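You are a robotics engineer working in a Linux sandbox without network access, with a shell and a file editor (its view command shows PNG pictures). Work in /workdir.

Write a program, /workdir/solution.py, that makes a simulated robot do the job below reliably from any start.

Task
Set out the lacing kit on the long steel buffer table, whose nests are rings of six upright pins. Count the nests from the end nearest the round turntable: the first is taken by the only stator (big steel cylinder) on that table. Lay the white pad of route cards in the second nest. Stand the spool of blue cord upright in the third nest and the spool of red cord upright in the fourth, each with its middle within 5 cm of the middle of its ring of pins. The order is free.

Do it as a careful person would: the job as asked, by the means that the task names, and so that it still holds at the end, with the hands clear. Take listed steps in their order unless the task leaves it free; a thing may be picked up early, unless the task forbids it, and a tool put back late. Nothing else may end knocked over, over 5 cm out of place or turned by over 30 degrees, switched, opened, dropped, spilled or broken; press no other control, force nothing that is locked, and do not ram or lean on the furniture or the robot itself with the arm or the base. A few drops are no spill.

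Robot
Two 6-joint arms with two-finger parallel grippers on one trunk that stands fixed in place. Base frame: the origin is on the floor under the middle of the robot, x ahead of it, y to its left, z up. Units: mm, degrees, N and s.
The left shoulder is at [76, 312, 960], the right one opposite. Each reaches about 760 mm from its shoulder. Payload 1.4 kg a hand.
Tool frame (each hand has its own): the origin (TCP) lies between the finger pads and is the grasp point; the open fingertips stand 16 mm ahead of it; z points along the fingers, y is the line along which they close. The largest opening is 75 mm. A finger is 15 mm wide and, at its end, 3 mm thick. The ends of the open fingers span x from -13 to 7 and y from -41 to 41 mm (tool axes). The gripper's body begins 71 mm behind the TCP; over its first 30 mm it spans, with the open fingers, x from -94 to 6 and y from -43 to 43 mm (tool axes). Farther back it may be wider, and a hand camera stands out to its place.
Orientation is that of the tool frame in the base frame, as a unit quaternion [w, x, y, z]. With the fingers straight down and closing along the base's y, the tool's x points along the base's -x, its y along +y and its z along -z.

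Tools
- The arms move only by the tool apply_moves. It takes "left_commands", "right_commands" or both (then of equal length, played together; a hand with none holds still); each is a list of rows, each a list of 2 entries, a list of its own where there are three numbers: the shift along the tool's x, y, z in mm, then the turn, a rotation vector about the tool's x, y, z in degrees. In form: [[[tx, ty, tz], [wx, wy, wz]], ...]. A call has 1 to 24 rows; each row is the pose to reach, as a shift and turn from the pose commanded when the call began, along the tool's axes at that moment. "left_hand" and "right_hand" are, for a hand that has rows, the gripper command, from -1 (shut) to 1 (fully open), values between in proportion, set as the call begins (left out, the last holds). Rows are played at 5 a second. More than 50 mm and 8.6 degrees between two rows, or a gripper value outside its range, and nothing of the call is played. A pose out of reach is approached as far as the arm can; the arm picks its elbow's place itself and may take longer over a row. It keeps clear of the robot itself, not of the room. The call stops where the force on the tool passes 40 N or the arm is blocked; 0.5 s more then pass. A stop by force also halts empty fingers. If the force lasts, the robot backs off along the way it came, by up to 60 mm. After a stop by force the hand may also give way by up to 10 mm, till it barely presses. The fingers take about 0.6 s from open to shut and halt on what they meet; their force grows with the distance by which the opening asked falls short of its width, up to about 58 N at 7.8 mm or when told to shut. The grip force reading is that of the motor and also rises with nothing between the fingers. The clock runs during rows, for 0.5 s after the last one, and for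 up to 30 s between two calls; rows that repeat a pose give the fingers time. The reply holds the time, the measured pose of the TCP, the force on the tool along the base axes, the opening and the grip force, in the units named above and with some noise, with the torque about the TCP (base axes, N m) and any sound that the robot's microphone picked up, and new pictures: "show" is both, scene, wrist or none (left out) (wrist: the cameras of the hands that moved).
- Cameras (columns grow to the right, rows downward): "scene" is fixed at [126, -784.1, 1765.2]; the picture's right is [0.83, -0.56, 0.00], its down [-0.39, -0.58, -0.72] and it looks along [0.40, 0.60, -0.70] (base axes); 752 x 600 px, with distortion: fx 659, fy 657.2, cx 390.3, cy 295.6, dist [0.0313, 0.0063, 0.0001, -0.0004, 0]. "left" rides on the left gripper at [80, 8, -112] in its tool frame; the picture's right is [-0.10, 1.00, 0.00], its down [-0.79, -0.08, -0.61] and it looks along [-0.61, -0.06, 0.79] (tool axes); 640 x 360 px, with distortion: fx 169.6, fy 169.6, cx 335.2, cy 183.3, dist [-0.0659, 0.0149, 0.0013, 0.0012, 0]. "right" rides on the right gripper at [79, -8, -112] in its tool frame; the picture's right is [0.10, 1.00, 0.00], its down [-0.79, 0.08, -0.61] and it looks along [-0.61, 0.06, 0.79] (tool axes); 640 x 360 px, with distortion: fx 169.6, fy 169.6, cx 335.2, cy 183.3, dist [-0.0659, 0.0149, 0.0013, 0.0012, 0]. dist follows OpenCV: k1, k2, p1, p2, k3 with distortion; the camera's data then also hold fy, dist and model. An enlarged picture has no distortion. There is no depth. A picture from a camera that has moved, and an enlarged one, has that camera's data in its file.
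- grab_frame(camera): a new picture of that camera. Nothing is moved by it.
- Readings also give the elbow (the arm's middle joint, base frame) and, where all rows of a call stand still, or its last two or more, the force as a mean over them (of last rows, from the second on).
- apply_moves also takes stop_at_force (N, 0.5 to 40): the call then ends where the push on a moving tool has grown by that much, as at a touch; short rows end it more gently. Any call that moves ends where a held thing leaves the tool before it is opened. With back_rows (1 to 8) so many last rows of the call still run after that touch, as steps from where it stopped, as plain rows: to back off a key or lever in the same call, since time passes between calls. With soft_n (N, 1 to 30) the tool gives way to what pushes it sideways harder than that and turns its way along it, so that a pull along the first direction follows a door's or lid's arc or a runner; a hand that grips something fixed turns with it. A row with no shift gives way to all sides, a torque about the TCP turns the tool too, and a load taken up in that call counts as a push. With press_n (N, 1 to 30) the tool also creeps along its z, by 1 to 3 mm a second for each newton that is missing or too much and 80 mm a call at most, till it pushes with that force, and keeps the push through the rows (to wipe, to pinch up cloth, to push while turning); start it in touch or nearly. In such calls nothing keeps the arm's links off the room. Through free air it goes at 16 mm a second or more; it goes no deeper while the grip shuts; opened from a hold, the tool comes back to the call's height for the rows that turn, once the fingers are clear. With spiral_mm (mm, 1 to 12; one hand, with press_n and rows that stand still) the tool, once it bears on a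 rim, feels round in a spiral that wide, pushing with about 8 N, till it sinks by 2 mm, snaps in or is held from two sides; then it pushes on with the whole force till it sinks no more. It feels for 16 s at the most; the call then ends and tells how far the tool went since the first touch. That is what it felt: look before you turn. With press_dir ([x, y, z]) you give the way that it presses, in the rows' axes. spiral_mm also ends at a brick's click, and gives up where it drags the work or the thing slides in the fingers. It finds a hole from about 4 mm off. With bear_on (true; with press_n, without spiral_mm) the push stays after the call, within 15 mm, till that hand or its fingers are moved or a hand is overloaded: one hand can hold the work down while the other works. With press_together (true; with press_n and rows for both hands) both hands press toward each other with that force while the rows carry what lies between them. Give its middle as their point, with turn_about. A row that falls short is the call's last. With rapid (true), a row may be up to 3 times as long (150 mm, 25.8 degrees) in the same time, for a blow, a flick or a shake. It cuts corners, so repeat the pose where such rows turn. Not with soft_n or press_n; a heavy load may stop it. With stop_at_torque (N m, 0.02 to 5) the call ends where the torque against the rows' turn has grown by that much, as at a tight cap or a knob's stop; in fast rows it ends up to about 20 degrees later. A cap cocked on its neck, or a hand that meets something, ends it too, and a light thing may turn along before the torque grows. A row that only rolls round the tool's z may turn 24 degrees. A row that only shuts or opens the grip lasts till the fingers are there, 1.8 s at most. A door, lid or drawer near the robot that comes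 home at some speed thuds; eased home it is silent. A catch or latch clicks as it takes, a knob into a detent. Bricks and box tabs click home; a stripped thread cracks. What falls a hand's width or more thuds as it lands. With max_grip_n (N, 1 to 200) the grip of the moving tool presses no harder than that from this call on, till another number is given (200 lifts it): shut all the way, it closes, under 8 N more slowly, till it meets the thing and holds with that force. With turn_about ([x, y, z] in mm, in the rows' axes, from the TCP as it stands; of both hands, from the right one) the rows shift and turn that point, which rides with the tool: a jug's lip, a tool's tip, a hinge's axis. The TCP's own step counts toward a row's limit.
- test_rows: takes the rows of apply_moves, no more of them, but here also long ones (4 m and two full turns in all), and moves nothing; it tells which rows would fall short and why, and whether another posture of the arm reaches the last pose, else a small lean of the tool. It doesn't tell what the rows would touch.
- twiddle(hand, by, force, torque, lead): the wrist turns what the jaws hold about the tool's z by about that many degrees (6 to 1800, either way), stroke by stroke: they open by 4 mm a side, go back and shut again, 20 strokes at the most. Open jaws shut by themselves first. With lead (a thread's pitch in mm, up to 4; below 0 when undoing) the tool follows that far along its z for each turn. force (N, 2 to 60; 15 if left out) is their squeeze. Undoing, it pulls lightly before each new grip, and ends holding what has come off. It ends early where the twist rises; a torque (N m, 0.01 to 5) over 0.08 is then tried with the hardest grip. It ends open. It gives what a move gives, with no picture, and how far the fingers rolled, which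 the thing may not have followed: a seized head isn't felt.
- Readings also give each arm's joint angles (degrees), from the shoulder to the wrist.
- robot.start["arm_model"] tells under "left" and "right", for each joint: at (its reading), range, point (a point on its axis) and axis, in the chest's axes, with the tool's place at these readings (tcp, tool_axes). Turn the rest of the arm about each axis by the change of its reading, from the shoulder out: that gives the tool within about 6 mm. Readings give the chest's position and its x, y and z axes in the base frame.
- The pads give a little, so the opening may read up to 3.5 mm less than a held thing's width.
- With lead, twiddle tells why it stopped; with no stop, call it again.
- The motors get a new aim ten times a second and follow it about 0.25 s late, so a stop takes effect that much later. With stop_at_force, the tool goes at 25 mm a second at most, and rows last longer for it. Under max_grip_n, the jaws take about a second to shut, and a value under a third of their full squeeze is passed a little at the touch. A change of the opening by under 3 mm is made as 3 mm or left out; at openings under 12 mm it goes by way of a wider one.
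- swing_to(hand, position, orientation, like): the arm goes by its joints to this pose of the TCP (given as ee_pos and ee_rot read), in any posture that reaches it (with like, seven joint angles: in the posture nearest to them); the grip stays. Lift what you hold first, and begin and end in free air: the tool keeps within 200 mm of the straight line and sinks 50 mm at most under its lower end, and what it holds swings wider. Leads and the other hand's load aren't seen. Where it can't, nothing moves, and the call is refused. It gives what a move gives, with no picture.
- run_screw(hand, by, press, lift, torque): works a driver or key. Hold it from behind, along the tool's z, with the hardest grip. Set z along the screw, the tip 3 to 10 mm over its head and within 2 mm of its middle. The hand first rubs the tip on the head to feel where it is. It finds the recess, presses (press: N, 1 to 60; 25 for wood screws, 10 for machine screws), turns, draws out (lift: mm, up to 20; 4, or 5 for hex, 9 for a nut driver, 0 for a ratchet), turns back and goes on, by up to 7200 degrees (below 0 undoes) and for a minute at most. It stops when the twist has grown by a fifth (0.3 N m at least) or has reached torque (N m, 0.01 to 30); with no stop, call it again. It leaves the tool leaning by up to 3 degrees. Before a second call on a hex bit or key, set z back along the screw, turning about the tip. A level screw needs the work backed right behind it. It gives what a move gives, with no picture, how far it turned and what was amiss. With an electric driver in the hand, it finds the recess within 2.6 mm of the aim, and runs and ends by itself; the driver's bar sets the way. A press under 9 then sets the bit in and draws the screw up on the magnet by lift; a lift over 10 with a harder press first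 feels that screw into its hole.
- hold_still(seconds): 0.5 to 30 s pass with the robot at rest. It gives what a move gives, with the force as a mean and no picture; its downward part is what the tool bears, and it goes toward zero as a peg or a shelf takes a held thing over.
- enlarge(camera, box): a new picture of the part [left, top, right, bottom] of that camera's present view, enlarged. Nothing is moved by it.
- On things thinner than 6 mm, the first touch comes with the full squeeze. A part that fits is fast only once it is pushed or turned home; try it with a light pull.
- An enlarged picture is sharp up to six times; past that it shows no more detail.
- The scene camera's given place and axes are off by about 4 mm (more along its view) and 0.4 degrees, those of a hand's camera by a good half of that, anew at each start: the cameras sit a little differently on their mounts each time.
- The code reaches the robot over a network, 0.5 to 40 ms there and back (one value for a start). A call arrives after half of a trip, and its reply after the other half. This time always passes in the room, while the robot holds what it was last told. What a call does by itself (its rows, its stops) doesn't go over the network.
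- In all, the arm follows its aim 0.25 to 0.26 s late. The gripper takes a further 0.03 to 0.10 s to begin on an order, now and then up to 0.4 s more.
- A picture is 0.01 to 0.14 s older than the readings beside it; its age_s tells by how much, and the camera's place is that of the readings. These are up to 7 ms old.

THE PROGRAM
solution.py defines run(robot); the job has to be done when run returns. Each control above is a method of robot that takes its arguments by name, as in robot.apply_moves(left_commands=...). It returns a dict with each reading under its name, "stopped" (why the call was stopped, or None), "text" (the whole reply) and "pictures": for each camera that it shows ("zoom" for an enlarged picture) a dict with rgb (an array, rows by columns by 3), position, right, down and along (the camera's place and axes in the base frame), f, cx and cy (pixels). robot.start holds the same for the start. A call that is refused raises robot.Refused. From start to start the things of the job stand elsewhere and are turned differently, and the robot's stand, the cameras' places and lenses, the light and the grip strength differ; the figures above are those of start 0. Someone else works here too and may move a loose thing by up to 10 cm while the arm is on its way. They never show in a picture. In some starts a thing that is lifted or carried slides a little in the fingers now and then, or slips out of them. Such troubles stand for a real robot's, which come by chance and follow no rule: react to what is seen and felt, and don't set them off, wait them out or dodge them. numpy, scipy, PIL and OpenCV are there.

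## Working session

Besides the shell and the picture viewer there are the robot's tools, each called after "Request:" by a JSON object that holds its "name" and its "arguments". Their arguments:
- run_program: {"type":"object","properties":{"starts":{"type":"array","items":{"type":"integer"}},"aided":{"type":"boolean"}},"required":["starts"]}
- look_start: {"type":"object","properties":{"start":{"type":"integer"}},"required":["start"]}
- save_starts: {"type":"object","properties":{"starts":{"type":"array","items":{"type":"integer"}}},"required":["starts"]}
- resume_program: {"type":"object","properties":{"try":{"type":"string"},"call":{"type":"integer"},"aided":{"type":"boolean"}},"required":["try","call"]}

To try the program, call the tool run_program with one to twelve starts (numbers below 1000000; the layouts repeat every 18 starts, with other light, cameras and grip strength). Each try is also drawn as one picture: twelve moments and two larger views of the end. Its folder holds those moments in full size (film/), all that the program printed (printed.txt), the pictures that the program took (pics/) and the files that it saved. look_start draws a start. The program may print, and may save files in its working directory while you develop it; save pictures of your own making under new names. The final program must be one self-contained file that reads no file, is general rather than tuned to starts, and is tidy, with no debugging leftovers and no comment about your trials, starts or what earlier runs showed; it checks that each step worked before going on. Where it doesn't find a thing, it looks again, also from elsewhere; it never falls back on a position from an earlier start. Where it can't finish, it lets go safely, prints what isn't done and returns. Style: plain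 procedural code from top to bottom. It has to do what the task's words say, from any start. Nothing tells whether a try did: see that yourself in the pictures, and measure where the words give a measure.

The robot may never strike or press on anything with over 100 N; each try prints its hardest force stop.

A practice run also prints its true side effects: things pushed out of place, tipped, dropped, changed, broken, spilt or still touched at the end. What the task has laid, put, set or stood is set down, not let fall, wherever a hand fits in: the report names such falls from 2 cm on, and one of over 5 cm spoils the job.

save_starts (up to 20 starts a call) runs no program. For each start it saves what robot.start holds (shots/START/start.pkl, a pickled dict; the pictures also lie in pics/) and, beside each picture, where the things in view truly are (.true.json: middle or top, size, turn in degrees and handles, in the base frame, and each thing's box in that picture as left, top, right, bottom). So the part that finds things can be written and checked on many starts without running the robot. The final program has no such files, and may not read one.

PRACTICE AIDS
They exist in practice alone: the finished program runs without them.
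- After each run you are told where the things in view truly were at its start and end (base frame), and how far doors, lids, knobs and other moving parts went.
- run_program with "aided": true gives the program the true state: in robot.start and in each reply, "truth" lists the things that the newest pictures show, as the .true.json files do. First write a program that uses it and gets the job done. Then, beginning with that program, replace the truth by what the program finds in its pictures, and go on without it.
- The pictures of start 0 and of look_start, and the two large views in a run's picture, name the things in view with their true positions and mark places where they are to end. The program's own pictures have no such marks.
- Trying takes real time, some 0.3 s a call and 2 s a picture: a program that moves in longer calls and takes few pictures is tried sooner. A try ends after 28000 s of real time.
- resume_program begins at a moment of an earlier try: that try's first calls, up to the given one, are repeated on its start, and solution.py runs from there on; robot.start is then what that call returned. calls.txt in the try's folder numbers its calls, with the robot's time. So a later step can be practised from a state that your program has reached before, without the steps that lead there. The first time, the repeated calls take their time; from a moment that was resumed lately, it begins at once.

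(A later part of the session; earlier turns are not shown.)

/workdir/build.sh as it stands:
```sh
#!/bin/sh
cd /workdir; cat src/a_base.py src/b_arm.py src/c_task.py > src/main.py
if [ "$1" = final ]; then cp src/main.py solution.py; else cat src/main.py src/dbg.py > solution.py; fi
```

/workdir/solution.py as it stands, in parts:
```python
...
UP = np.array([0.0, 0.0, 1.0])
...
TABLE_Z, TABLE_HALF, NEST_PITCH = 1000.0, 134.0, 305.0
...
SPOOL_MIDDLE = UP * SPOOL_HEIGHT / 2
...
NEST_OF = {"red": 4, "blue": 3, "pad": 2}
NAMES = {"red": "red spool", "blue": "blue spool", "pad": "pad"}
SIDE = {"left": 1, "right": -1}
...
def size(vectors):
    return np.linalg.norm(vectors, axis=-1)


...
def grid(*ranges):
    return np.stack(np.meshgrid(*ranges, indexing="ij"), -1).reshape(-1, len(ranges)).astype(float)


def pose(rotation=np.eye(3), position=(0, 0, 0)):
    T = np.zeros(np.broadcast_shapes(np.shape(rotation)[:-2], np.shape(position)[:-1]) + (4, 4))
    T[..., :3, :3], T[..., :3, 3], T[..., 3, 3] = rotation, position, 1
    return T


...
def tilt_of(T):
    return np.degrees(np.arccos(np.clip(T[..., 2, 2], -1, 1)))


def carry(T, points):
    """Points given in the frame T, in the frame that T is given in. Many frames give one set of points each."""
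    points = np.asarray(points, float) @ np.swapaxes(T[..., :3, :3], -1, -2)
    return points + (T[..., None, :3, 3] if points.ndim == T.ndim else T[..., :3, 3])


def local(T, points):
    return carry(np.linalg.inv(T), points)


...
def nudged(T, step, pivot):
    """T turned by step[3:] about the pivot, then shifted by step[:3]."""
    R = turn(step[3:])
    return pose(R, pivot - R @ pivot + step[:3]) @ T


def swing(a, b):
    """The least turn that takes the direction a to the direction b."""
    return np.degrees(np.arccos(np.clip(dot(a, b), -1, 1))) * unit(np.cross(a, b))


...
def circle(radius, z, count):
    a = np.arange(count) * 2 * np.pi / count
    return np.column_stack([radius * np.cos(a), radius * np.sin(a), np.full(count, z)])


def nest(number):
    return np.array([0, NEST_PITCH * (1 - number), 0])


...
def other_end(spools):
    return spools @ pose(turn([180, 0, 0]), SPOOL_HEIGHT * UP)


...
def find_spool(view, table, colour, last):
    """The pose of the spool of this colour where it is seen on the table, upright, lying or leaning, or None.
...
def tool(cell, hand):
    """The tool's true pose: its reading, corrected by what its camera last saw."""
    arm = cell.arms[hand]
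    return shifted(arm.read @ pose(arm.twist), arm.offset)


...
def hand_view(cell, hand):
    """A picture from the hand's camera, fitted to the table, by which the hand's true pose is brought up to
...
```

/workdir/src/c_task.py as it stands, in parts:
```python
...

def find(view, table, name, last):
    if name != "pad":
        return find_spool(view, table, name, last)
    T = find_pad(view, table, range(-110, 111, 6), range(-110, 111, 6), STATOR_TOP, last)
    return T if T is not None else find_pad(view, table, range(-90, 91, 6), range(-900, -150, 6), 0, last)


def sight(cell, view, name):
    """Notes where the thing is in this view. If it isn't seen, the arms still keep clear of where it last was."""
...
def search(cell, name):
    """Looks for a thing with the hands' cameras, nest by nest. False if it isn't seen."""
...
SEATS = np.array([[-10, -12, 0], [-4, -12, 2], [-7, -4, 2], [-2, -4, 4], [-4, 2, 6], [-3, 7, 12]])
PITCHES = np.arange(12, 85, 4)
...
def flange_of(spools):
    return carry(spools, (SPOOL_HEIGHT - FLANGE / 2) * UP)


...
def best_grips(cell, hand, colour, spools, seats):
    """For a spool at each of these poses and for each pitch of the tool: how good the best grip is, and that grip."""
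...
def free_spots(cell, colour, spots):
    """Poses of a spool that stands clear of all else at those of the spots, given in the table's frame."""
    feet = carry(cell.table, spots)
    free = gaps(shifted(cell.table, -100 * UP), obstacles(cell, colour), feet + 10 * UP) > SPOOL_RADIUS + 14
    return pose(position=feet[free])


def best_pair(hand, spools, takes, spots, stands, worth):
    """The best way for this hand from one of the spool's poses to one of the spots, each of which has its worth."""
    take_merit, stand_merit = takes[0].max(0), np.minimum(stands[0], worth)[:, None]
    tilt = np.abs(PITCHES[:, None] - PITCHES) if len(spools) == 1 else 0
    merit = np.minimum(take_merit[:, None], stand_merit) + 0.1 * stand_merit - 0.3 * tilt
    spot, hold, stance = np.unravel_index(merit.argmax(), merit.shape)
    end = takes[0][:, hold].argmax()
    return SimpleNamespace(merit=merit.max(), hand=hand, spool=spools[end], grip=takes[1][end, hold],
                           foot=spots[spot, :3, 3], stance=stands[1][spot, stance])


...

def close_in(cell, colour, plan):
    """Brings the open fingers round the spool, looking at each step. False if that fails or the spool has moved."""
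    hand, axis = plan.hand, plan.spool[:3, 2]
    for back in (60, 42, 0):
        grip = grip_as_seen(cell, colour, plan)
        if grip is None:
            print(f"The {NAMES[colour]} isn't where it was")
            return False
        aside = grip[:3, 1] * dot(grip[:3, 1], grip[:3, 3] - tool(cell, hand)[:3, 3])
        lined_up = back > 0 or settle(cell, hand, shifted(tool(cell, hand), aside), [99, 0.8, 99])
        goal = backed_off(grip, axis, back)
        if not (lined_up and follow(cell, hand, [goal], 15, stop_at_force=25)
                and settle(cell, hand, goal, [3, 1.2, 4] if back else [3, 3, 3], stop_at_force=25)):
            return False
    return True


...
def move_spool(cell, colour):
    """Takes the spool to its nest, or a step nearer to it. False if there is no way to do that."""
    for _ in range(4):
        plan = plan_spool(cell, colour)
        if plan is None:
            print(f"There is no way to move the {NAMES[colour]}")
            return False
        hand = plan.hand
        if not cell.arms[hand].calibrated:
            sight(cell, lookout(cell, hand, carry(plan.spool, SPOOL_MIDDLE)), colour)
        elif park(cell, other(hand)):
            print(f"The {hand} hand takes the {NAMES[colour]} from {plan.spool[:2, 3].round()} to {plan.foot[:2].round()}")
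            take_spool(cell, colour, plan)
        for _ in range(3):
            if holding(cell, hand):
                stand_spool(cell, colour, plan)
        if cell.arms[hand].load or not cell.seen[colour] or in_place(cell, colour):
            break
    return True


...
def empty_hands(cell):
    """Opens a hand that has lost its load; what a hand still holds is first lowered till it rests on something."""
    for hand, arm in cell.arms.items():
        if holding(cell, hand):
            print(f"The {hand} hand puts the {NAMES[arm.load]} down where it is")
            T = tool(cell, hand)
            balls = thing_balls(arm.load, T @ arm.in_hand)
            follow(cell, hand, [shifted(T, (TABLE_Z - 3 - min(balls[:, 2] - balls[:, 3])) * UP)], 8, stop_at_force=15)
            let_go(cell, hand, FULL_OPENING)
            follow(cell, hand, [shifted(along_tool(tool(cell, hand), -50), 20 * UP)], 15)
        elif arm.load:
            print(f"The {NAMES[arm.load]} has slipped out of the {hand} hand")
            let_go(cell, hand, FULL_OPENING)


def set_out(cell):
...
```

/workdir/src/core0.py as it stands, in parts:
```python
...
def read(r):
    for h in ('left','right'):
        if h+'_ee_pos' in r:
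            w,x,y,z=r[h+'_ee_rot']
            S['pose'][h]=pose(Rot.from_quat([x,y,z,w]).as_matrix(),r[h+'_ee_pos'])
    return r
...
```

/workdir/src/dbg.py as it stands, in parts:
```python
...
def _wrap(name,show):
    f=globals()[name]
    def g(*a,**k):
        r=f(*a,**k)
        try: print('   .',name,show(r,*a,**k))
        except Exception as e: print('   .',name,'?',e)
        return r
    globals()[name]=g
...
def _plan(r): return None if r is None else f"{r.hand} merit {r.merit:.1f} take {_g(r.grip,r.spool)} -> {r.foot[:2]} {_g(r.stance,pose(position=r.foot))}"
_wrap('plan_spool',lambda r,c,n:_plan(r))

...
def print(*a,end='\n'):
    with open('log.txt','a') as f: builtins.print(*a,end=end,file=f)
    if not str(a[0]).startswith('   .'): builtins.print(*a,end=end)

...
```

```bash
cd /workdir && python - <<'E'
s=open('src/c_task.py').read()
s=s.replace('''def find(view, table, name, last):
    if name != "pad":
        return find_spool(view, table, name, last)
''','''def right_way_round(spool, last):
    """A spool's ends look alike. The top of one that has fallen over is the end away from where it last stood."""
    if spool is None or last is None or tilt_of(spool) < 45:
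        return spool
    top = last[:3, 2] if tilt_of(last) > 45 else (carry(spool, SPOOL_MIDDLE) - last[:3, 3]) * [1, 1, 0]
    return spool if spool[:3, 2] @ top > 0 else other_end(spool)


def find(view, table, name, last):
    if name != "pad":
        return right_way_round(find_spool(view, table, name, last), last)
''')
old=s[s.index('def best_pair('):s.index('def close_in(')]
new='''def best_pair(hand, spool, takes, spots, stands, worth):
    """The best way for this hand to take the spool and stand it at one of the spots, each of which has its worth."""
    stand_merit = np.minimum(stands[0], worth)[:, None]
    tilt = np.abs(PITCHES[:, None] - PITCHES) * (tilt_of(spool) < 45)
    merit = np.minimum(takes[0].T, stand_merit) + 0.1 * stand_merit - 0.3 * tilt
    spot, hold, stance = np.unravel_index(merit.argmax(), merit.shape)
    return SimpleNamespace(merit=merit.max(), hand=hand, spool=spool, grip=takes[1][0, hold],
                           foot=spots[spot, :3, 3], stance=stands[1][spot, stance])


def plan_spool(cell, colour, spool):
    """Which hand takes the spool and how, and where and how it sets it down: in its nest or, where that can't
    be done well in one go, at a spot from which it can be taken on. None if there is no way."""
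    middle = nest(NEST_OF[colour])
    goals = free_spots(cell, colour, middle + np.vstack([[0, 0, 0], circle(12, 0, 6), circle(24, 0, 8)]))
    if len(goals) == 0:
        return None
    off_middle = 0.25 * size(goals[:, :3, 3] - carry(cell.table, middle))[:, None]
    takes = {hand: best_grips(cell, hand, colour, spool[None], SEATS) for hand in SIDE}
    ends = {hand: best_grips(cell, hand, colour, goals, SEATS[:1]) for hand in SIDE}
    plans = [best_pair(hand, spool, takes[hand], goals, (ends[hand][0] - off_middle, ends[hand][1]), np.inf)
             for hand in SIDE]
    between_arms = local(cell.table, [0, 0, 0])[1] + np.arange(-130, 131, 20)
    spots = free_spots(cell, colour, grid(np.arange(-80, 61, 20), between_arms, [0]))
    if max(plan.merit for plan in plans) < 13 and len(spots):
        stops = {hand: best_grips(cell, hand, colour, spots, SEATS[:1]) for hand in SIDE}
        onward = np.max([np.minimum(stops[hand][0].max(1), ends[hand][0].max()) for hand in SIDE], 0)[:, None]
        for hand in SIDE:
            plans.append(best_pair(hand, spool, takes[hand], spots, stops[hand], onward))
            plans[-1].merit -= 7
    plan = max(plans, key=lambda plan: plan.merit)
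    return plan if np.isfinite(plan.merit) else None


def grip_as_seen(cell, colour, plan):
    """The planned grip on the spool where it is now seen. None if that is far from where it was."""
    if not sight(cell, hand_view(cell, plan.hand), colour):
        return None
    seen = cell.things[colour]
    step = np.r_[flange_of(seen) - flange_of(plan.spool), swing(plan.spool[:3, 2], seen[:3, 2])]
    return nudged(plan.grip, step, flange_of(plan.spool)) if size(step[:3]) < 14 and size(step[3:]) < 8 else None


'''
s=s.replace(old,new)
s=s.replace('''        plan = plan_spool(cell, colour)
        if plan is None:
''','''        plan = plan_spool(cell, colour, cell.things[colour])
        if plan is None and tilt_of(cell.things[colour]) > 45:
            cell.things[colour] = other_end(cell.things[colour])
            plan = plan_spool(cell, colour, cell.things[colour])
        if plan is None:
''')
s=s.replace('''            print(f"The {NAMES[arm.load]} has slipped out of the {hand} hand")
''','''            print(f"The {NAMES[arm.load]} has slipped out of the {hand} hand")
            if arm.load != "pad":
                cell.things[arm.load] = pose(position=tool(cell, hand)[:3, 3] * [1, 1, 0] + TABLE_Z * UP)
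''')
open('src/c_task.py','w').write(s)
s=open('src/dbg.py').read()
s=s.replace("_wrap('plan_spool',lambda r,c,n:_plan(r))","_wrap('plan_spool',lambda r,c,n,*_:_plan(r))")
open('src/dbg.py','w').write(s)
E
./build.sh; python -c "exec(open('solution.py').read())" && echo ok; grep -n plan_spool t*.py
```

```text
ok
t11.py:21:            t0=time.time();p=plan_spool(cell,col)
t23.py:16:    t0=time.time();pl=plan_spool(cell,col)
```

Request:
{"name": "run_program", "arguments": {"starts": [54,55,56,57,58,59,60,61,62,63,64,65]}}

```text
start 54: the program ran to its end; ended at 206 s after 114 calls; force stops 0; side effects: none; picture: runs/031_start54/film.png
truly, at the start (base frame, mm): lacing cord spool middle [545.0, -128.0, 1039.0], turned -82.0 degrees; buffer table fourth nest top [532.0, -500.0, 1000.0], turned 90.0 degrees; lacing cord spool middle [626.0, 90.0, 1039.0], turned 172.0 degrees; buffer table third nest top [532.0, -195.0, 1000.0], turned 90.0 degrees; pad of route cards middle [530.0, 350.0, 1210.0], turned 90.0 degrees; buffer table second nest top [532.0, 110.0, 1000.0], turned 90.0 degrees; stator middle [532.0, 415.0, 1152.0], turned 78.0 degrees
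truly, at the end (base frame, mm): lacing cord spool middle [535.0, -503.0, 1039.0], turned -113.0 degrees; buffer table fourth nest top [532.0, -500.0, 1000.0], turned 90.0 degrees; lacing cord spool middle [535.0, -196.0, 1039.0], turned 105.0 degrees; buffer table third nest top [532.0, -195.0, 1000.0], turned 90.0 degrees; pad of route cards middle [545.0, 92.0, 1005.0], turned 43.0 degrees; buffer table second nest top [532.0, 110.0, 1000.0], turned 90.0 degrees; stator middle [532.0, 415.0, 1152.0], turned 78.0 degrees
The right hand takes the red spool from [ 543. -139.] to [ 529. -510.]
The left hand takes the blue spool from [625.  80.] to [491.  88.]
The blue spool isn't where it was
The left hand takes the blue spool from [553.  92.] to [491.  88.]
The right hand takes the blue spool from [494.  86.] to [ 530. -205.]
The left hand takes the pad from [ 530.  338. 1210.]
The red spool is in nest 4
The blue spool is in nest 3
The pad is in nest 2

start 55: the program ran to its end; ended at 201 s after 111 calls; force stops 0; side effects: none; picture: runs/031_start55/film.png
truly, at the start (base frame, mm): lacing cord spool middle [510.0, -248.0, 1039.0], turned -72.0 degrees; buffer table fourth nest top [532.0, -500.0, 1000.0], turned 90.0 degrees; lacing cord spool middle [604.0, 123.0, 1039.0], turned -48.0 degrees; buffer table third nest top [532.0, -195.0, 1000.0], turned 90.0 degrees; pad of route cards middle [530.0, 350.0, 1210.0], turned 90.0 degrees; buffer table second nest top [532.0, 110.0, 1000.0], turned 90.0 degrees; stator middle [532.0, 415.0, 1152.0], turned 78.0 degrees
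truly, at the end (base frame, mm): lacing cord spool middle [533.0, -502.0, 1039.0], turned -65.0 degrees; buffer table fourth nest top [532.0, -500.0, 1000.0], turned 90.0 degrees; lacing cord spool middle [535.0, -195.0, 1039.0], turned -145.0 degrees; buffer table third nest top [532.0, -195.0, 1000.0], turned 90.0 degrees; pad of route cards middle [537.0, 99.0, 1005.0], turned 37.0 degrees; buffer table second nest top [532.0, 110.0, 1000.0], turned 90.0 degrees; stator middle [532.0, 415.0, 1152.0], turned 78.0 degrees
The right hand takes the red spool from [ 505. -250.] to [ 528. -502.]
The red spool isn't where it was
The right hand takes the red spool from [ 581. -235.] to [ 528. -502.]
The left hand takes the blue spool from [600. 122.] to [507.  70.]
The right hand takes the blue spool from [509.  72.] to [ 528. -197.]
The left hand takes the pad from [ 525.  349. 1210.]
The red spool is in nest 4
The blue spool is in nest 3
The pad is in nest 2

start 56: the program ran to its end; ended at 197 s after 101 calls; force stops 0; side effects: none; picture: runs/031_start56/film.png
truly, at the start (base frame, mm): lacing cord spool middle [534.0, -169.0, 1039.0], turned 105.0 degrees; buffer table fourth nest top [532.0, -500.0, 1000.0], turned 90.0 degrees; lacing cord spool middle [568.0, 101.0, 1039.0], turned -127.0 degrees; buffer table third nest top [532.0, -195.0, 1000.0], turned 90.0 degrees; pad of route cards middle [530.0, 350.0, 1210.0], turned 90.0 degrees; buffer table second nest top [532.0, 110.0, 1000.0], turned 90.0 degrees; stator middle [532.0, 415.0, 1152.0], turned 78.0 degrees; lacing cord spool middle [532.0, -709.0, 1039.0], turned 90.0 degrees
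truly, at the end (base frame, mm): lacing cord spool middle [537.0, -502.0, 1039.0], turned 90.0 degrees; buffer table fourth nest top [532.0, -500.0, 1000.0], turned 90.0 degrees; lacing cord spool middle [538.0, -193.0, 1039.0], turned 133.0 degrees; buffer table third nest top [532.0, -195.0, 1000.0], turned 90.0 degrees; pad of route cards middle [531.0, 113.0, 1005.0], turned 36.0 degrees; buffer table second nest top [532.0, 110.0, 1000.0], turned 90.0 degrees; stator middle [532.0, 415.0, 1152.0], turned 78.0 degrees; lacing cord spool middle [532.0, -709.0, 1039.0], turned 90.0 degrees
The right hand takes the red spool from [ 533. -173.] to [ 530. -504.]
The left hand takes the blue spool from [567.  98.] to [491.  90.]
The right hand takes the blue spool from [493.  85.] to [ 531. -199.]
The left hand takes the pad from [ 529.  345. 1209.]
The red spool is in nest 4
The blue spool is in nest 3
The pad is in nest 2

start 57: the program ran to its end; ended at 138 s after 76 calls; force stops 0; side effects: none; picture: runs/031_start57/film.png
truly, at the start (base frame, mm): lacing cord spool middle [544.0, -220.0, 1039.0], turned 93.0 degrees; buffer table fourth nest top [532.0, -500.0, 1000.0], turned 90.0 degrees; lacing cord spool middle [562.0, 81.0, 1039.0], turned 5.0 degrees; buffer table third nest top [532.0, -195.0, 1000.0], turned 90.0 degrees; pad of route cards middle [530.0, 350.0, 1210.0], turned 90.0 degrees; buffer table second nest top [532.0, 110.0, 1000.0], turned 90.0 degrees; stator middle [532.0, 415.0, 1152.0], turned 78.0 degrees
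truly, at the end (base frame, mm): lacing cord spool middle [533.0, -501.0, 1039.0], turned 61.0 degrees; buffer table fourth nest top [532.0, -500.0, 1000.0], turned 90.0 degrees; lacing cord spool middle [534.0, -193.0, 1039.0], turned -19.0 degrees; buffer table third nest top [532.0, -195.0, 1000.0], turned 90.0 degrees; pad of route cards middle [529.0, 109.0, 1005.0], turned 33.0 degrees; buffer table second nest top [532.0, 110.0, 1000.0], turned 90.0 degrees; stator middle [532.0, 415.0, 1152.0], turned 78.0 degrees; lacing cord spool middle [532.0, -759.0, 1039.0], turned 90.0 degrees
The right hand takes the red spool from [ 545. -219.] to [ 534. -499.]
The right hand takes the blue spool from [566.  84.] to [ 534. -194.]
The left hand takes the pad from [ 534.  352. 1209.]
The red spool is in nest 4
The blue spool is in nest 3
The pad is in nest 2

start 58: the program ran to its end; ended at 176 s after 93 calls; force stops 0; side effects: none; picture: runs/031_start58/film.png
truly, at the start (base frame, mm): lacing cord spool middle [598.0, -143.0, 1039.0], turned -17.0 degrees; buffer table fourth nest top [532.0, -500.0, 1000.0], turned 90.0 degrees; lacing cord spool middle [538.0, 117.0, 1039.0], turned -174.0 degrees; buffer table third nest top [532.0, -195.0, 1000.0], turned 90.0 degrees; pad of route cards middle [530.0, 350.0, 1210.0], turned 90.0 degrees; buffer table second nest top [532.0, 110.0, 1000.0], turned 90.0 degrees; stator middle [532.0, 415.0, 1152.0], turned 78.0 degrees; lacing cord spool middle [532.0, -714.0, 1039.0], turned 90.0 degrees
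truly, at the end (base frame, mm): lacing cord spool middle [536.0, -500.0, 1039.0], turned -68.0 degrees; buffer table fourth nest top [532.0, -500.0, 1000.0], turned 90.0 degrees; lacing cord spool middle [537.0, -193.0, 1039.0], turned 139.0 degrees; buffer table third nest top [532.0, -195.0, 1000.0], turned 90.0 degrees; pad of route cards middle [529.0, 111.0, 1005.0], turned 40.0 degrees; buffer table second nest top [532.0, 110.0, 1000.0], turned 90.0 degrees; stator middle [532.0, 415.0, 1152.0], turned 78.0 degrees; lacing cord spool middle [532.0, -714.0, 1039.0], turned 90.0 degrees
The right hand takes the red spool from [ 599. -146.] to [ 532. -503.]
The red spool isn't where it was
The right hand takes the red spool from [ 547. -163.] to [ 532. -503.]
The right hand takes the blue spool from [537. 114.] to [ 532. -198.]
The right arm stopped: it fell short
The left hand takes the pad from [ 534.  345. 1210.]
The red spool is in nest 4
The blue spool is in nest 3
The pad is in nest 2

start 59: the program ran to its end; ended at 142 s after 80 calls; force stops 0; side effects: none; picture: runs/031_start59/film.png
truly, at the start (base frame, mm): lacing cord spool middle [482.0, -224.0, 1039.0], turned -110.0 degrees; buffer table fourth nest top [532.0, -500.0, 1000.0], turned 90.0 degrees; lacing cord spool middle [480.0, 93.0, 1039.0], turned -116.0 degrees; buffer table third nest top [532.0, -195.0, 1000.0], turned 90.0 degrees; pad of route cards middle [530.0, 350.0, 1210.0], turned 90.0 degrees; buffer table second nest top [532.0, 110.0, 1000.0], turned 90.0 degrees; stator middle [532.0, 415.0, 1152.0], turned 78.0 degrees; lacing cord spool middle [532.0, -714.0, 1039.0], turned 90.0 degrees
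truly, at the end (base frame, mm): lacing cord spool middle [534.0, -501.0, 1039.0], turned -167.0 degrees; buffer table fourth nest top [532.0, -500.0, 1000.0], turned 90.0 degrees; lacing cord spool middle [533.0, -194.0, 1039.0], turned 175.0 degrees; buffer table third nest top [532.0, -195.0, 1000.0], turned 90.0 degrees; pad of route cards middle [521.0, 125.0, 1005.0], turned 26.0 degrees; buffer table second nest top [532.0, 110.0, 1000.0], turned 90.0 degrees; stator middle [532.0, 415.0, 1152.0], turned 78.0 degrees; lacing cord spool middle [532.0, -714.0, 1039.0], turned 90.0 degrees; short-lead varnished stator middle [58.0, 867.0, 948.0], turned -84.0 degrees
The right hand takes the red spool from [ 480. -229.] to [ 529. -505.]
The right hand takes the blue spool from [476.  88.] to [ 529. -200.]
The blue spool isn't where it was
The right hand takes the blue spool from [550.  55.] to [ 529. -200.]
The left hand takes the pad from [ 528.  346. 1210.]
The red spool is in nest 4
The blue spool is in nest 3
The pad is in nest 2

start 60: the program ran to its end; ended at 186 s after 107 calls; force stops 0; side effects: none; picture: runs/031_start60/film.png
truly, at the start (base frame, mm): lacing cord spool middle [584.0, -192.0, 1039.0], turned 120.0 degrees; buffer table fourth nest top [532.0, -500.0, 1000.0], turned 90.0 degrees; lacing cord spool middle [566.0, 138.0, 1039.0], turned 176.0 degrees; buffer table third nest top [532.0, -195.0, 1000.0], turned 90.0 degrees; pad of route cards middle [530.0, 350.0, 1210.0], turned 90.0 degrees; buffer table second nest top [532.0, 110.0, 1000.0], turned 90.0 degrees; stator middle [532.0, 415.0, 1152.0], turned 78.0 degrees; lacing cord spool middle [532.0, -695.0, 1039.0], turned 90.0 degrees
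truly, at the end (base frame, mm): lacing cord spool middle [534.0, -502.0, 1039.0], turned 117.0 degrees; buffer table fourth nest top [532.0, -500.0, 1000.0], turned 90.0 degrees; lacing cord spool middle [536.0, -194.0, 1039.0], turned 85.0 degrees; buffer table third nest top [532.0, -195.0, 1000.0], turned 90.0 degrees; pad of route cards middle [535.0, 100.0, 1005.0], turned 39.0 degrees; buffer table second nest top [532.0, 110.0, 1000.0], turned 90.0 degrees; stator middle [532.0, 415.0, 1152.0], turned 78.0 degrees; lacing cord spool middle [532.0, -695.0, 1039.0], turned 90.0 degrees
The right hand takes the red spool from [ 594. -195.] to [ 543. -504.]
The left hand takes the blue spool from [574. 135.] to [500.  92.]
The right hand takes the blue spool from [501.  91.] to [ 542. -199.]
The left hand takes the pad from [ 539.  347. 1209.]
The red spool is in nest 4
The blue spool is in nest 3
The pad is in nest 2

start 61: the program ran to its end; ended at 147 s after 79 calls; force stops 0; side effects: spool tipped; picture: runs/031_start61/film.png
truly, at the start (base frame, mm): lacing cord spool middle [577.0, -162.0, 1039.0], turned 8.0 degrees; buffer table fourth nest top [532.0, -500.0, 1000.0], turned 90.0 degrees; lacing cord spool middle [501.0, 51.0, 1039.0], turned 50.0 degrees; buffer table third nest top [532.0, -195.0, 1000.0], turned 90.0 degrees; pad of route cards middle [530.0, 350.0, 1210.0], turned 90.0 degrees; buffer table second nest top [532.0, 110.0, 1000.0], turned 90.0 degrees; stator middle [532.0, 415.0, 1152.0], turned 78.0 degrees
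truly, at the end (base frame, mm): lacing cord spool middle [528.0, -531.0, 1039.0], turned -35.0 degrees; buffer table fourth nest top [532.0, -500.0, 1000.0], turned 90.0 degrees; lacing cord spool middle [533.0, -195.0, 1039.0], turned -27.0 degrees; buffer table third nest top [532.0, -195.0, 1000.0], turned 90.0 degrees; pad of route cards middle [529.0, 114.0, 1005.0], turned 43.0 degrees; buffer table second nest top [532.0, 110.0, 1000.0], turned 90.0 degrees; stator middle [532.0, 415.0, 1152.0], turned 78.0 degrees; short-lead varnished stator middle [58.0, 867.0, 948.0], turned -84.0 degrees; lacing cord spool middle [532.0, -769.0, 1039.0], turned 90.0 degrees
The right hand takes the red spool from [ 574. -166.] to [ 530. -504.]
The right arm stopped: stopped in row 16 (right hand): the held thing left the tool; the commanded pose is now the measured one
The red spool has slipped out of the right hand
The right hand takes the red spool from [ 477. -454.] to [ 530. -504.]
The red spool isn't where it was
The right hand takes the blue spool from [499.  46.] to [ 530. -199.]
The left hand takes the pad from [ 532.  345. 1210.]
The red spool is in nest 4
The blue spool is in nest 3
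The pad is in nest 2

start 62: the program ran to its end; ended at 139 s after 78 calls; force stops 0; side effects: none; picture: runs/031_start62/film.png
truly, at the start (base frame, mm): lacing cord spool middle [458.0, -220.0, 1039.0], turned -23.0 degrees; buffer table fourth nest top [532.0, -500.0, 1000.0], turned 90.0 degrees; lacing cord spool middle [563.0, 92.0, 1039.0], turned 127.0 degrees; buffer table third nest top [532.0, -195.0, 1000.0], turned 90.0 degrees; pad of route cards middle [530.0, 350.0, 1210.0], turned 90.0 degrees; buffer table second nest top [532.0, 110.0, 1000.0], turned 90.0 degrees; stator middle [532.0, 415.0, 1152.0], turned 78.0 degrees
truly, at the end (base frame, mm): lacing cord spool middle [532.0, -501.0, 1039.0], turned -66.0 degrees; buffer table fourth nest top [532.0, -500.0, 1000.0], turned 90.0 degrees; lacing cord spool middle [530.0, -196.0, 1039.0], turned 99.0 degrees; buffer table third nest top [532.0, -195.0, 1000.0], turned 90.0 degrees; pad of route cards middle [532.0, 92.0, 1005.0], turned 42.0 degrees; buffer table second nest top [532.0, 110.0, 1000.0], turned 90.0 degrees; stator middle [532.0, 415.0, 1152.0], turned 78.0 degrees
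The right hand takes the red spool from [ 465. -215.] to [ 538. -495.]
The right hand takes the blue spool from [571.  98.] to [ 538. -190.]
The left hand takes the pad from [ 538.  355. 1209.]
The red spool is in nest 4
The blue spool is in nest 3
The pad is in nest 2

start 63: the program ran to its end; ended at 208 s after 107 calls; force stops 0; side effects: none; picture: runs/031_start63/film.png
truly, at the start (base frame, mm): lacing cord spool middle [520.0, -224.0, 1039.0], turned -77.0 degrees; buffer table fourth nest top [482.0, -500.0, 1000.0], turned 90.0 degrees; lacing cord spool middle [447.0, 135.0, 1039.0], turned -30.0 degrees; buffer table third nest top [482.0, -195.0, 1000.0], turned 90.0 degrees; pad of route cards middle [480.0, 350.0, 1210.0], turned 90.0 degrees; buffer table second nest top [482.0, 110.0, 1000.0], turned 90.0 degrees; stator middle [482.0, 415.0, 1152.0], turned 78.0 degrees
truly, at the end (base frame, mm): lacing cord spool middle [485.0, -504.0, 1039.0], turned -108.0 degrees; buffer table fourth nest top [482.0, -500.0, 1000.0], turned 90.0 degrees; lacing cord spool middle [482.0, -195.0, 1039.0], turned -21.0 degrees; buffer table third nest top [482.0, -195.0, 1000.0], turned 90.0 degrees; pad of route cards middle [472.0, 123.0, 1005.0], turned 19.0 degrees; buffer table second nest top [482.0, 110.0, 1000.0], turned 90.0 degrees; stator middle [482.0, 415.0, 1152.0], turned 78.0 degrees; lacing cord spool middle [540.0, -805.0, 1039.0], turned 90.0 degrees
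The right hand takes the red spool from [ 510. -225.] to [ 470. -501.]
The right arm stopped: stopped in row 7 (right hand): the held thing left the tool; the commanded pose is now the measured one
The red spool has slipped out of the right hand
The right hand takes the red spool from [ 512. -228.] to [ 470. -501.]
The right hand takes the blue spool from [442. 136.] to [ 472. -196.]
The right arm stopped: stopped in row 18 (right hand): the held thing left the tool; the commanded pose is now the measured one
The blue spool has slipped out of the right hand
The right hand takes the blue spool from [ 487. -166.] to [ 472. -196.]
The left hand takes the pad from [ 475.  350. 1210.]
The red spool is in nest 4
The blue spool is in nest 3
The pad is in nest 2

start 64: the program ran to its end; ended at 144 s after 78 calls; force stops 0; side effects: none; picture: runs/031_start64/film.png
truly, at the start (base frame, mm): lacing cord spool middle [529.0, -210.0, 1039.0], turned 149.0 degrees; buffer table fourth nest top [532.0, -500.0, 1000.0], turned 90.0 degrees; lacing cord spool middle [472.0, 158.0, 1039.0], turned -57.0 degrees; pad of route cards middle [530.0, 350.0, 1210.0], turned 90.0 degrees; buffer table second nest top [532.0, 110.0, 1000.0], turned 90.0 degrees; stator middle [532.0, 415.0, 1152.0], turned 78.0 degrees
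truly, at the end (base frame, mm): lacing cord spool middle [534.0, -500.0, 1039.0], turned 115.0 degrees; buffer table fourth nest top [532.0, -500.0, 1000.0], turned 90.0 degrees; lacing cord spool middle [534.0, -195.0, 1039.0], turned -135.0 degrees; buffer table third nest top [532.0, -195.0, 1000.0], turned 90.0 degrees; pad of route cards middle [539.0, 94.0, 1005.0], turned 44.0 degrees; buffer table second nest top [532.0, 110.0, 1000.0], turned 90.0 degrees; stator middle [532.0, 415.0, 1152.0], turned 78.0 degrees; lacing cord spool middle [532.0, -724.0, 1039.0], turned 90.0 degrees; short-lead varnished stator middle [58.0, 867.0, 948.0], turned -84.0 degrees
The right hand takes the red spool from [ 527. -220.] to [ 530. -510.]
The right hand takes the blue spool from [469. 146.] to [ 530. -205.]
The right camera can't make out the table
The left hand takes the pad from [ 529.  338. 1210.]
The red spool is in nest 4
The blue spool is in nest 3
The pad is in nest 2

start 65: the program ran to its end; ended at 189 s after 104 calls; force stops 0; side effects: none; picture: runs/031_start65/film.png
truly, at the start (base frame, mm): lacing cord spool middle [502.0, -248.0, 1039.0], turned -117.0 degrees; buffer table fourth nest top [482.0, -500.0, 1000.0], turned 90.0 degrees; lacing cord spool middle [542.0, 108.0, 1039.0], turned 87.0 degrees; buffer table third nest top [482.0, -195.0, 1000.0], turned 90.0 degrees; pad of route cards middle [480.0, 350.0, 1210.0], turned 90.0 degrees; buffer table second nest top [482.0, 110.0, 1000.0], turned 90.0 degrees; stator middle [482.0, 415.0, 1152.0], turned 78.0 degrees; lacing cord spool middle [426.0, -805.0, 1039.0], turned 90.0 degrees
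truly, at the end (base frame, mm): lacing cord spool middle [485.0, -503.0, 1039.0], turned -129.0 degrees; buffer table fourth nest top [482.0, -500.0, 1000.0], turned 90.0 degrees; lacing cord spool middle [485.0, -196.0, 1039.0], turned 43.0 degrees; buffer table third nest top [482.0, -195.0, 1000.0], turned 90.0 degrees; pad of route cards middle [490.0, 94.0, 1005.0], turned 42.0 degrees; buffer table second nest top [482.0, 110.0, 1000.0], turned 90.0 degrees; stator middle [482.0, 415.0, 1152.0], turned 78.0 degrees; lacing cord spool middle [426.0, -805.0, 1039.0], turned 90.0 degrees
The right hand takes the red spool from [ 498. -237.] to [ 479. -490.]
The left hand takes the blue spool from [536. 118.] to [436. 113.]
The right hand takes the blue spool from [438. 110.] to [ 477. -185.]
The left hand takes the pad from [ 472.  360. 1210.]
The red spool is in nest 4
The blue spool is in nest 3
The pad is in nest 2
```

```bash
cd /workdir && cut -c1-230 runs/031_start61/log.txt | head -70; ls runs/031_start61 runs/031_start61/pics
```

```text
   . find red [ 575.2 -166.9  999.8] tilt 0 yaw -0 rel [45.3 32.3 -0.2]
   . find blue [498.8  47.  999.1] tilt 0 yaw 0 rel [-31.2 -58.8  -0.9]
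   . find pad [ 532.3  344.9 1209.8] tilt 0 yaw 90 rel [  2.  -65.9 209.8]
   . move_spool at call 1
   . plan_spool right merit 23.0 take p 44 seat [-10. -12.] toolpitch 44 az 20 -> [ 529.6 -504.2] p 44 seat [-10. -12.] toolpitch 44 az -23
   . plan_route ends 6 74 least 12
   . follow right True go [201.3 194.8 274.2   7.5 -54.5  13.1] miss [-2.  -3.8 -0.8  0.1 -0.1  0.1] slack 41
   . view001   . hand_view right True tool [ 490.8 -191.2 1151.9] off [-1.4 -4.8 -6.7] tw [ 0.7  1.9 -3.3] w 75.1
   . find red [ 574.4 -166.2  998.7] tilt 0 yaw -0 rel [44.5 33.  -1.3]
   . plan_spool right merit 23.0 take p 44 seat [-10. -12.] toolpitch 44 az 21 -> [ 529.6 -504.2] p 44 seat [-10. -12.] toolpitch 44 az -23
The right hand takes the red spool from [ 574. -166.] to [ 530. -504.]
   . plan_route ends 76 30 least 30
   . follow right True go [ 28.4   4.2 -12.9   0.6   7.9   4.4] miss [ 0.4  1.5  3.2 -0.1 -0.9 -0.4] slack 27
   . view002   . hand_view right True tool [ 519.2 -183.4 1143.1] off [-1.9 -2.8 -5.8] tw [ 0.5  1.8 -3.2] w 75.1
   . find red [ 574.6 -165.9  998.6] tilt 0 yaw 0 rel [44.7 33.3 -1.4]
   . follow right True go [  8.3  -0.2 -54.1  -0.1   0.8   0.4] miss [ 1.2  2.6 -5.9 -0.1  1.4 -0.1] slack 42
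   . follow right True go [-1.2 -2.6  5.9  0.1 -1.4  0.1] miss [ 0.9  0.8 -3.5 -0.3  0.7  0.1] slack 42
   . view003   . hand_view right True tool [ 528.3 -183.6 1084.6] off [-2.  -3.7 -6.4] tw [ 0.4  1.8 -3.2] w 75.1
   . find red [ 575.2 -166.   998.2] tilt 0 yaw 0 rel [45.4 33.3 -1.8]
   . follow right True go [14.4  5.4 -4.9  0.3 -0.8 -0.2] miss [-4.5 -1.1  3.5 -0.1 -0.1  0.4] slack 42
   . follow right True go [ 4.5  1.1 -3.5  0.1  0.1 -0.4] miss [-1.3 -0.6  5.1  0.3 -0.6  0. ] slack 42
   . follow right True go [ 1.3  0.6 -5.1 -0.3  0.6 -0. ] miss [ 0.8  0.1  0.3  0.1 -0.2  0.3] slack 42
   . view004   . hand_view right True tool [ 544.7 -179.6 1080.5] off [-1.  -4.7 -6.1] tw [ 0.5  1.9 -3.1] w 75.1
   . find red [ 575.  -165.8  998.7] tilt 0 yaw 0 rel [45.1 33.4 -1.3]
   . follow right True go [-0.8  2.1 -0.   0.   0.   0. ] miss [ 1.2 -1.1  1.5  0.1 -0.3 -0.4] slack 43
   . follow right True go [-1.2  1.1 -1.5 -0.1  0.3  0.4] miss [ 1.1 -0.9  1.   0.1 -0.2 -0.2] slack 43
   . follow right True go [-1.1  0.9 -1.  -0.1  0.2  0.2] miss [ 0.8 -0.4  0.4 -0.1 -0.2 -0. ] slack 43
   . follow right True go [ 31.9  12.7 -21.7  -0.1   0.2  -0. ] miss [-2.7 -0.5 -2.7 -0.1  0.5  0.4] slack 44
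   . follow right True go [ 2.7  0.5  2.7  0.1 -0.5 -0.4] miss [ 1.4  0.2  1.3  0.2 -0.2  0.1] slack 44
   . take_hold True w 67.3 f 16.4 at [ 578.7 -164.1 1059.2] inhand [46.8  0.2 40.5]
   . follow right True go [ 0.   0.  90.8  3.5 -9.4  0.1] miss [  1.5   0.5 -26.   -1.3   4.1  -0.1] slack 40
   . follow right True go [-1.5 -0.5 26.   1.3 -4.1  0.1] miss [  1.4  -0.4 -12.5  -0.8   1.9  -0.2] slack 40
   . stand_spool at call 21
   . plan_route ends 22 44 least 25
The right arm stopped: stopped in row 16 (right hand): the held thing left the tool; the commanded pose is now the measured one
   . follow right False go [ -48.9 -340.3   12.5    0.    -1.9  -44. ] miss [ 1.9 54.2 16.1 -0.8 -5.5  5.9] slack 43
   . text time_s: 40.6 | left_ee_pos: [298.9, 244.5, 885.2] | left_ee_rot: [0.002, -0.001, 1.0, -0.004] | left_contact_force: [0.1, 0.1, 0.3] | left_wrist_torque: [0.04, -0.01, -0.03] | left_gripper_width: 75.1 | left_grip_force: 
The red spool has slipped out of the right hand
   . plan_route ends 70 118 least 71
   . follow right True go [-219.5   57.9  -36.2   -0.5    1.7   -2.4] miss [ 0.2 -1.7  5.5 -0.4 -0.8 -0. ] slack 45
   . find red [ 477.2 -454.3 1000. ] tilt 0 yaw -0 rel [-52.4  49.9   0. ]
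   . find blue [498.6  47.4 998.7] tilt 0 yaw 0 rel [-31.4 -58.4  -1.3]
   . find pad [ 532.2  344.3 1210. ] tilt 0 yaw 90 rel [  1.9 -66.5 210. ]
   . move_spool at call 25
   . plan_spool right merit 22.0 take p 40 seat [-10. -12.] toolpitch 40 az -62 -> [ 529.6 -504.2] p 40 seat [-10. -12.] toolpitch 40 az -29
The right hand takes the red spool from [ 477. -454.] to [ 530. -504.]
   . plan_route ends 121 38 least 38
   . follow right True go [136.5  -9.    5.2   7.5   8.3 -42.1] miss [-0.3  0.9 -3.2  0.5  0.2  0.2] slack 13
   . view005   . hand_view right True tool [ 446.4 -400.4 1140.4] off [-4.8 -2.9 -3.3] tw [ 1.   0.4 -3.9] w 75.1
   . find red [ 526.1 -536.2  997.7] tilt 0 yaw 0 rel [ -3.5 -32.   -2.3]
The red spool isn't where it was
   . plan_route ends 40 118 least 42
   . follow right True go [-132.6    8.1  -10.4   -5.5   -7.6   42. ] miss [ 0.3  1.4 -2.   0.2  0.5 -0.2] slack 44
   . find red [ 526.5 -535.7 1000.8] tilt 0 yaw -0 rel [ -3.1 -31.5   0.8]
   . find blue [499.1  46.5 999.4] tilt 0 yaw -0 rel [-31.  -59.3  -0.6]
   . find pad [ 531.8  345.3 1209.5] tilt 0 yaw 90 rel [  1.6 -65.5 209.5]
   . move_spool at call 30
   . plan_spool right merit 19.4 take p 32 seat [ -4. -12.] toolpitch 32 az 50 -> [ 529.9 -199.2] p 32 seat [-10. -12.] toolpitch 32 az -30
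The right hand takes the blue spool from [499.  46.] to [ 530. -199.]
   . plan_route ends 117 46 least 46
   . follow right True go [151.5 397.2  17.7  -0.4   1.5  70.6] miss [ 1.3 -3.2 -0.7  0.2 -0.4 -0.7] slack 44
   . view006   . hand_view right True tool [ 472.7    1.1 1138.3] off [ 2.  -5.6 -9.3] tw [ 0.5  2.1 -3.1] w 75.1
   . find blue [498.5  45.9 999.9] tilt 0 yaw 0 rel [-31.5 -59.9  -0.1]
   . follow right True go [ -2.2  11.1 -42.2   0.5  -1.6   0.6] miss [ 1.7  1.8 -6.1 -0.6  0.8  0.1] slack 59
   . follow right True go [-1.7 -1.8  6.1  0.6 -0.8 -0.1] miss [ 1.4  1.2 -4.3 -0.5  0.6  0.1] slack 59
   . view007   . hand_view right True tool [ 471.8   13.7 1090.6] off [  1.9  -5.3 -10.5] tw [ 0.7  2.2 -3.3] w 75.1
   . find blue [499.8  47.7 998.3] tilt 0 yaw -0 rel [-30.3 -58.2  -1.7]
   . follow right True go [ 9.8 12.2 -5.1  0.7 -0.4 -0.1] miss [-4.1 -2.4  4.2 -0.1 -0.3  0.4] slack 60
   . follow right True go [ 4.1  2.4 -4.2  0.1  0.3 -0.4] miss [-1.3 -1.   4.7  0.5 -0.5 -0.1] slack 60
   . follow right True go [ 1.3  1.  -4.7 -0.5  0.5  0.1] miss [-0.8  0.5  1.5  0.3 -0.2  0. ] slack 60
runs/031_start61:
calls.txt
film
film.png
log.txt
pics
printed.txt
solution.py
state001_move_spool.pkl
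state021_stand_spool.pkl
state025_move_spool.pkl
state030_move_spool.pkl
state045_stand_spool.pkl
state056_move_pad.pkl
state067_lay_pad.pkl
view001.pkl
view002.pkl
view003.pkl
view004.pkl
view005.pkl
view006.pkl
view007.pkl
view008.pkl
view009.pkl
view010.pkl
view011.pkl
view012.pkl
view013.pkl
view014.pkl
view015.pkl
view016.pkl
view017.pkl

runs/031_start61/pics:
000_left.json
000_left.png
000_right.json
000_right.png
000_scene.json
000_scene.png
001_scene.json
001_scene.png
004_right.json
004_right.png
007_right.json
007_right.png
011_right.json
011_right.png
016_right.json
016_right.png
031_scene.json
031_scene.png
035_right.json
035_right.png
037_scene.json
037_scene.png
041_right.json
041_right.png
044_right.json
044_right.png
049_right.json
049_right.png
058_right.json
058_right.png
060_right.json
060_right.png
066_right.json
066_right.png
069_scene.json
069_scene.png
072_left.json
072_left.png
076_left.json
076_left.png
079_left.json
079_left.png
086_left.json
086_left.png
088_left.json
088_left.png
095_left.json
095_left.png
098_scene.json
098_scene.png
```

View /workdir/runs/031_start61/film.png

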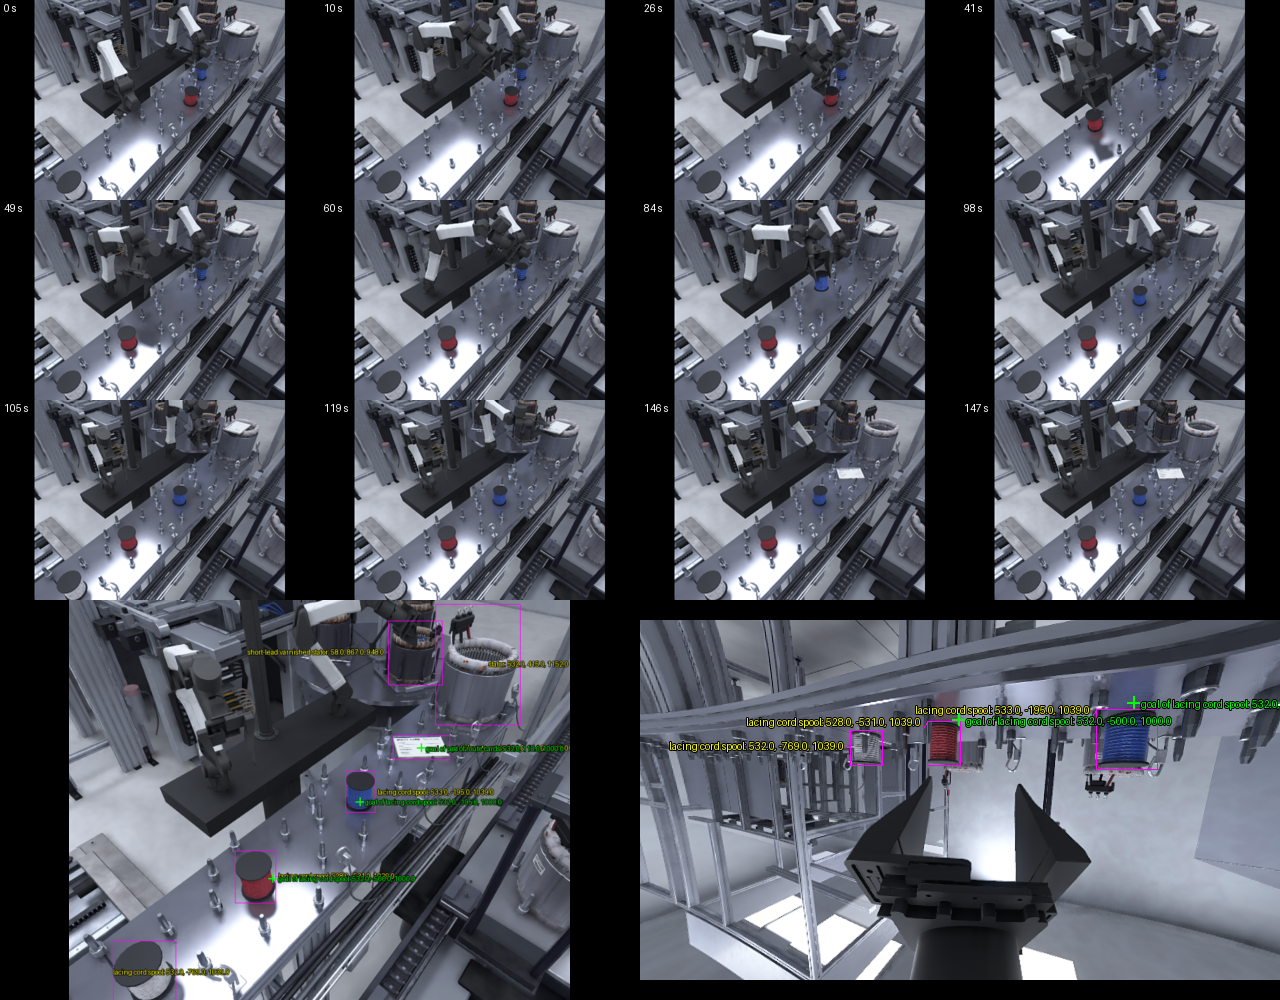

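```bash
cd /workdir && cat > t28.py <<'E'
import re,glob,sys
import numpy as np
np.set_printoptions(suppress=True,precision=0,linewidth=200)
def vec(s): return np.array([float(x) for x in s.split()])
for pre in sys.argv[1:]:
  for run in sorted(glob.glob(f'runs/{pre}*')):
    out=[];cur=None
    for l in open(run+'/log.txt'):
        m=re.search(r'plan_spool (\w+) merit ([\d.-]+) take p (\d+) seat \[(.*?)\]',l)
        if m: seat=vec(m[4]);p=m[3];h=m[1][0]
        if 'take_hold True' in l and ' w 6' in l: cur=[f'{h}p{p}',seat];out.append(cur)
        m=re.search(r'check_spool (\w+) flange \[(.*?)\].*tilt (\d+)',l)
        if m and cur: cur.append(f"{(vec(m[2])[[0,2]]-cur[1]).round()}t{m[3]}")
        m=re.search(r'stopped in row (\d+).*left the tool',l)
        if m and cur and 'arm stopped' in l: cur.append(f'OUT@{m[1]}'+('carry' if carry else 'lift'))
        if 'take_hold' in l: carry=False
        if 'stand_spool' in l: carry=True
    big=any('OUT' in str(c) or any(np.hypot(*vec(x[1:x.index(']')]))>8 for x in c[2:] if x[0]=='[') for c in out)
    if big: print(run[5:],' | '.join(' '.join(str(x) for x in c) for c in out))
    else: print(run[5:],'-')
E
python t28.py 025 026 027 031
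```

```text
025_start36 rp44 [-7. -4.] [14. -6.]t14 [14. -6.]t4 | lp28 [-2. -4.] [ 4. -7.]t11 [ 4. -7.]t1 | rp32 [-10. -12.] [-1. -1.]t10 [ 2. -5.]t2
025_start37 -
025_start39 -
025_start40 -
025_start42 rp40 [-10. -12.] [ 3. -5.]t13 [ 3. -5.]t1 | lp44 [-10. -12.] [1. 1.]t6 [1. 1.]t1 | rp32 [-10. -12.] [ 1. -1.]t10 [ 5. -7.]t3
025_start43 -
025_start45 -
025_start46 -
025_start48 -
025_start49 -
025_start51 -
025_start52 -
026_start49 -
026_start52 -
027_start11 rp48 [-10. -12.] [15.  7.]t9 [15.  6.]t2 | lp44 [-10. -12.] [-1.  5.]t5 [1. 2.]t5 | rp40 [-10. -12.] [2. 1.]t10 [2. 1.]t1
027_start14 -
027_start38 rp40 [-10. -12.] [21.  7.]t12 [22.  9.]t0 | lp40 [-10. -12.] [2. 0.]t9 [2. 1.]t1 | rp32 [-10. -12.] [1. 1.]t9 [ 5. -4.]t1
027_start41 -
027_start44 -
027_start47 -
027_start50 rp48 [-10. -12.] [4. 3.]t14 [4. 2.]t1 | lp24 [ -4. -12.] [ 6. -8.]t10 [ 6. -7.]t1 | rp32 [-10. -12.] [-2. -3.]t12 [-0. -2.]t1
027_start53 -
031_start54 -
031_start55 -
031_start56 -
031_start57 -
031_start58 rp48 [-10. -12.] [4. 1.]t7 [4. 1.]t2 | rp24 [-10. -12.] [ 4. -3.]t12 [  5. -11.]t4 [ 22. -10.]t23 [22. -3.]t3
031_start59 -
031_start60 -
031_start61 rp44 [-10. -12.] OUT@16carry | rp32 [ -4. -12.] [ 2. -0.]t10 [ 2. -0.]t1
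031_start62 -
031_start63 rp48 [-10. -12.] OUT@7lift | rp48 [-10. -12.] [-1.  0.]t7 [-2.  0.]t1 | rp32 [-10. -12.] OUT@18carry | rp32 [-10. -12.] [3. 8.]t10 [ 4. 11.]t6
031_start64 -
031_start65 -
```

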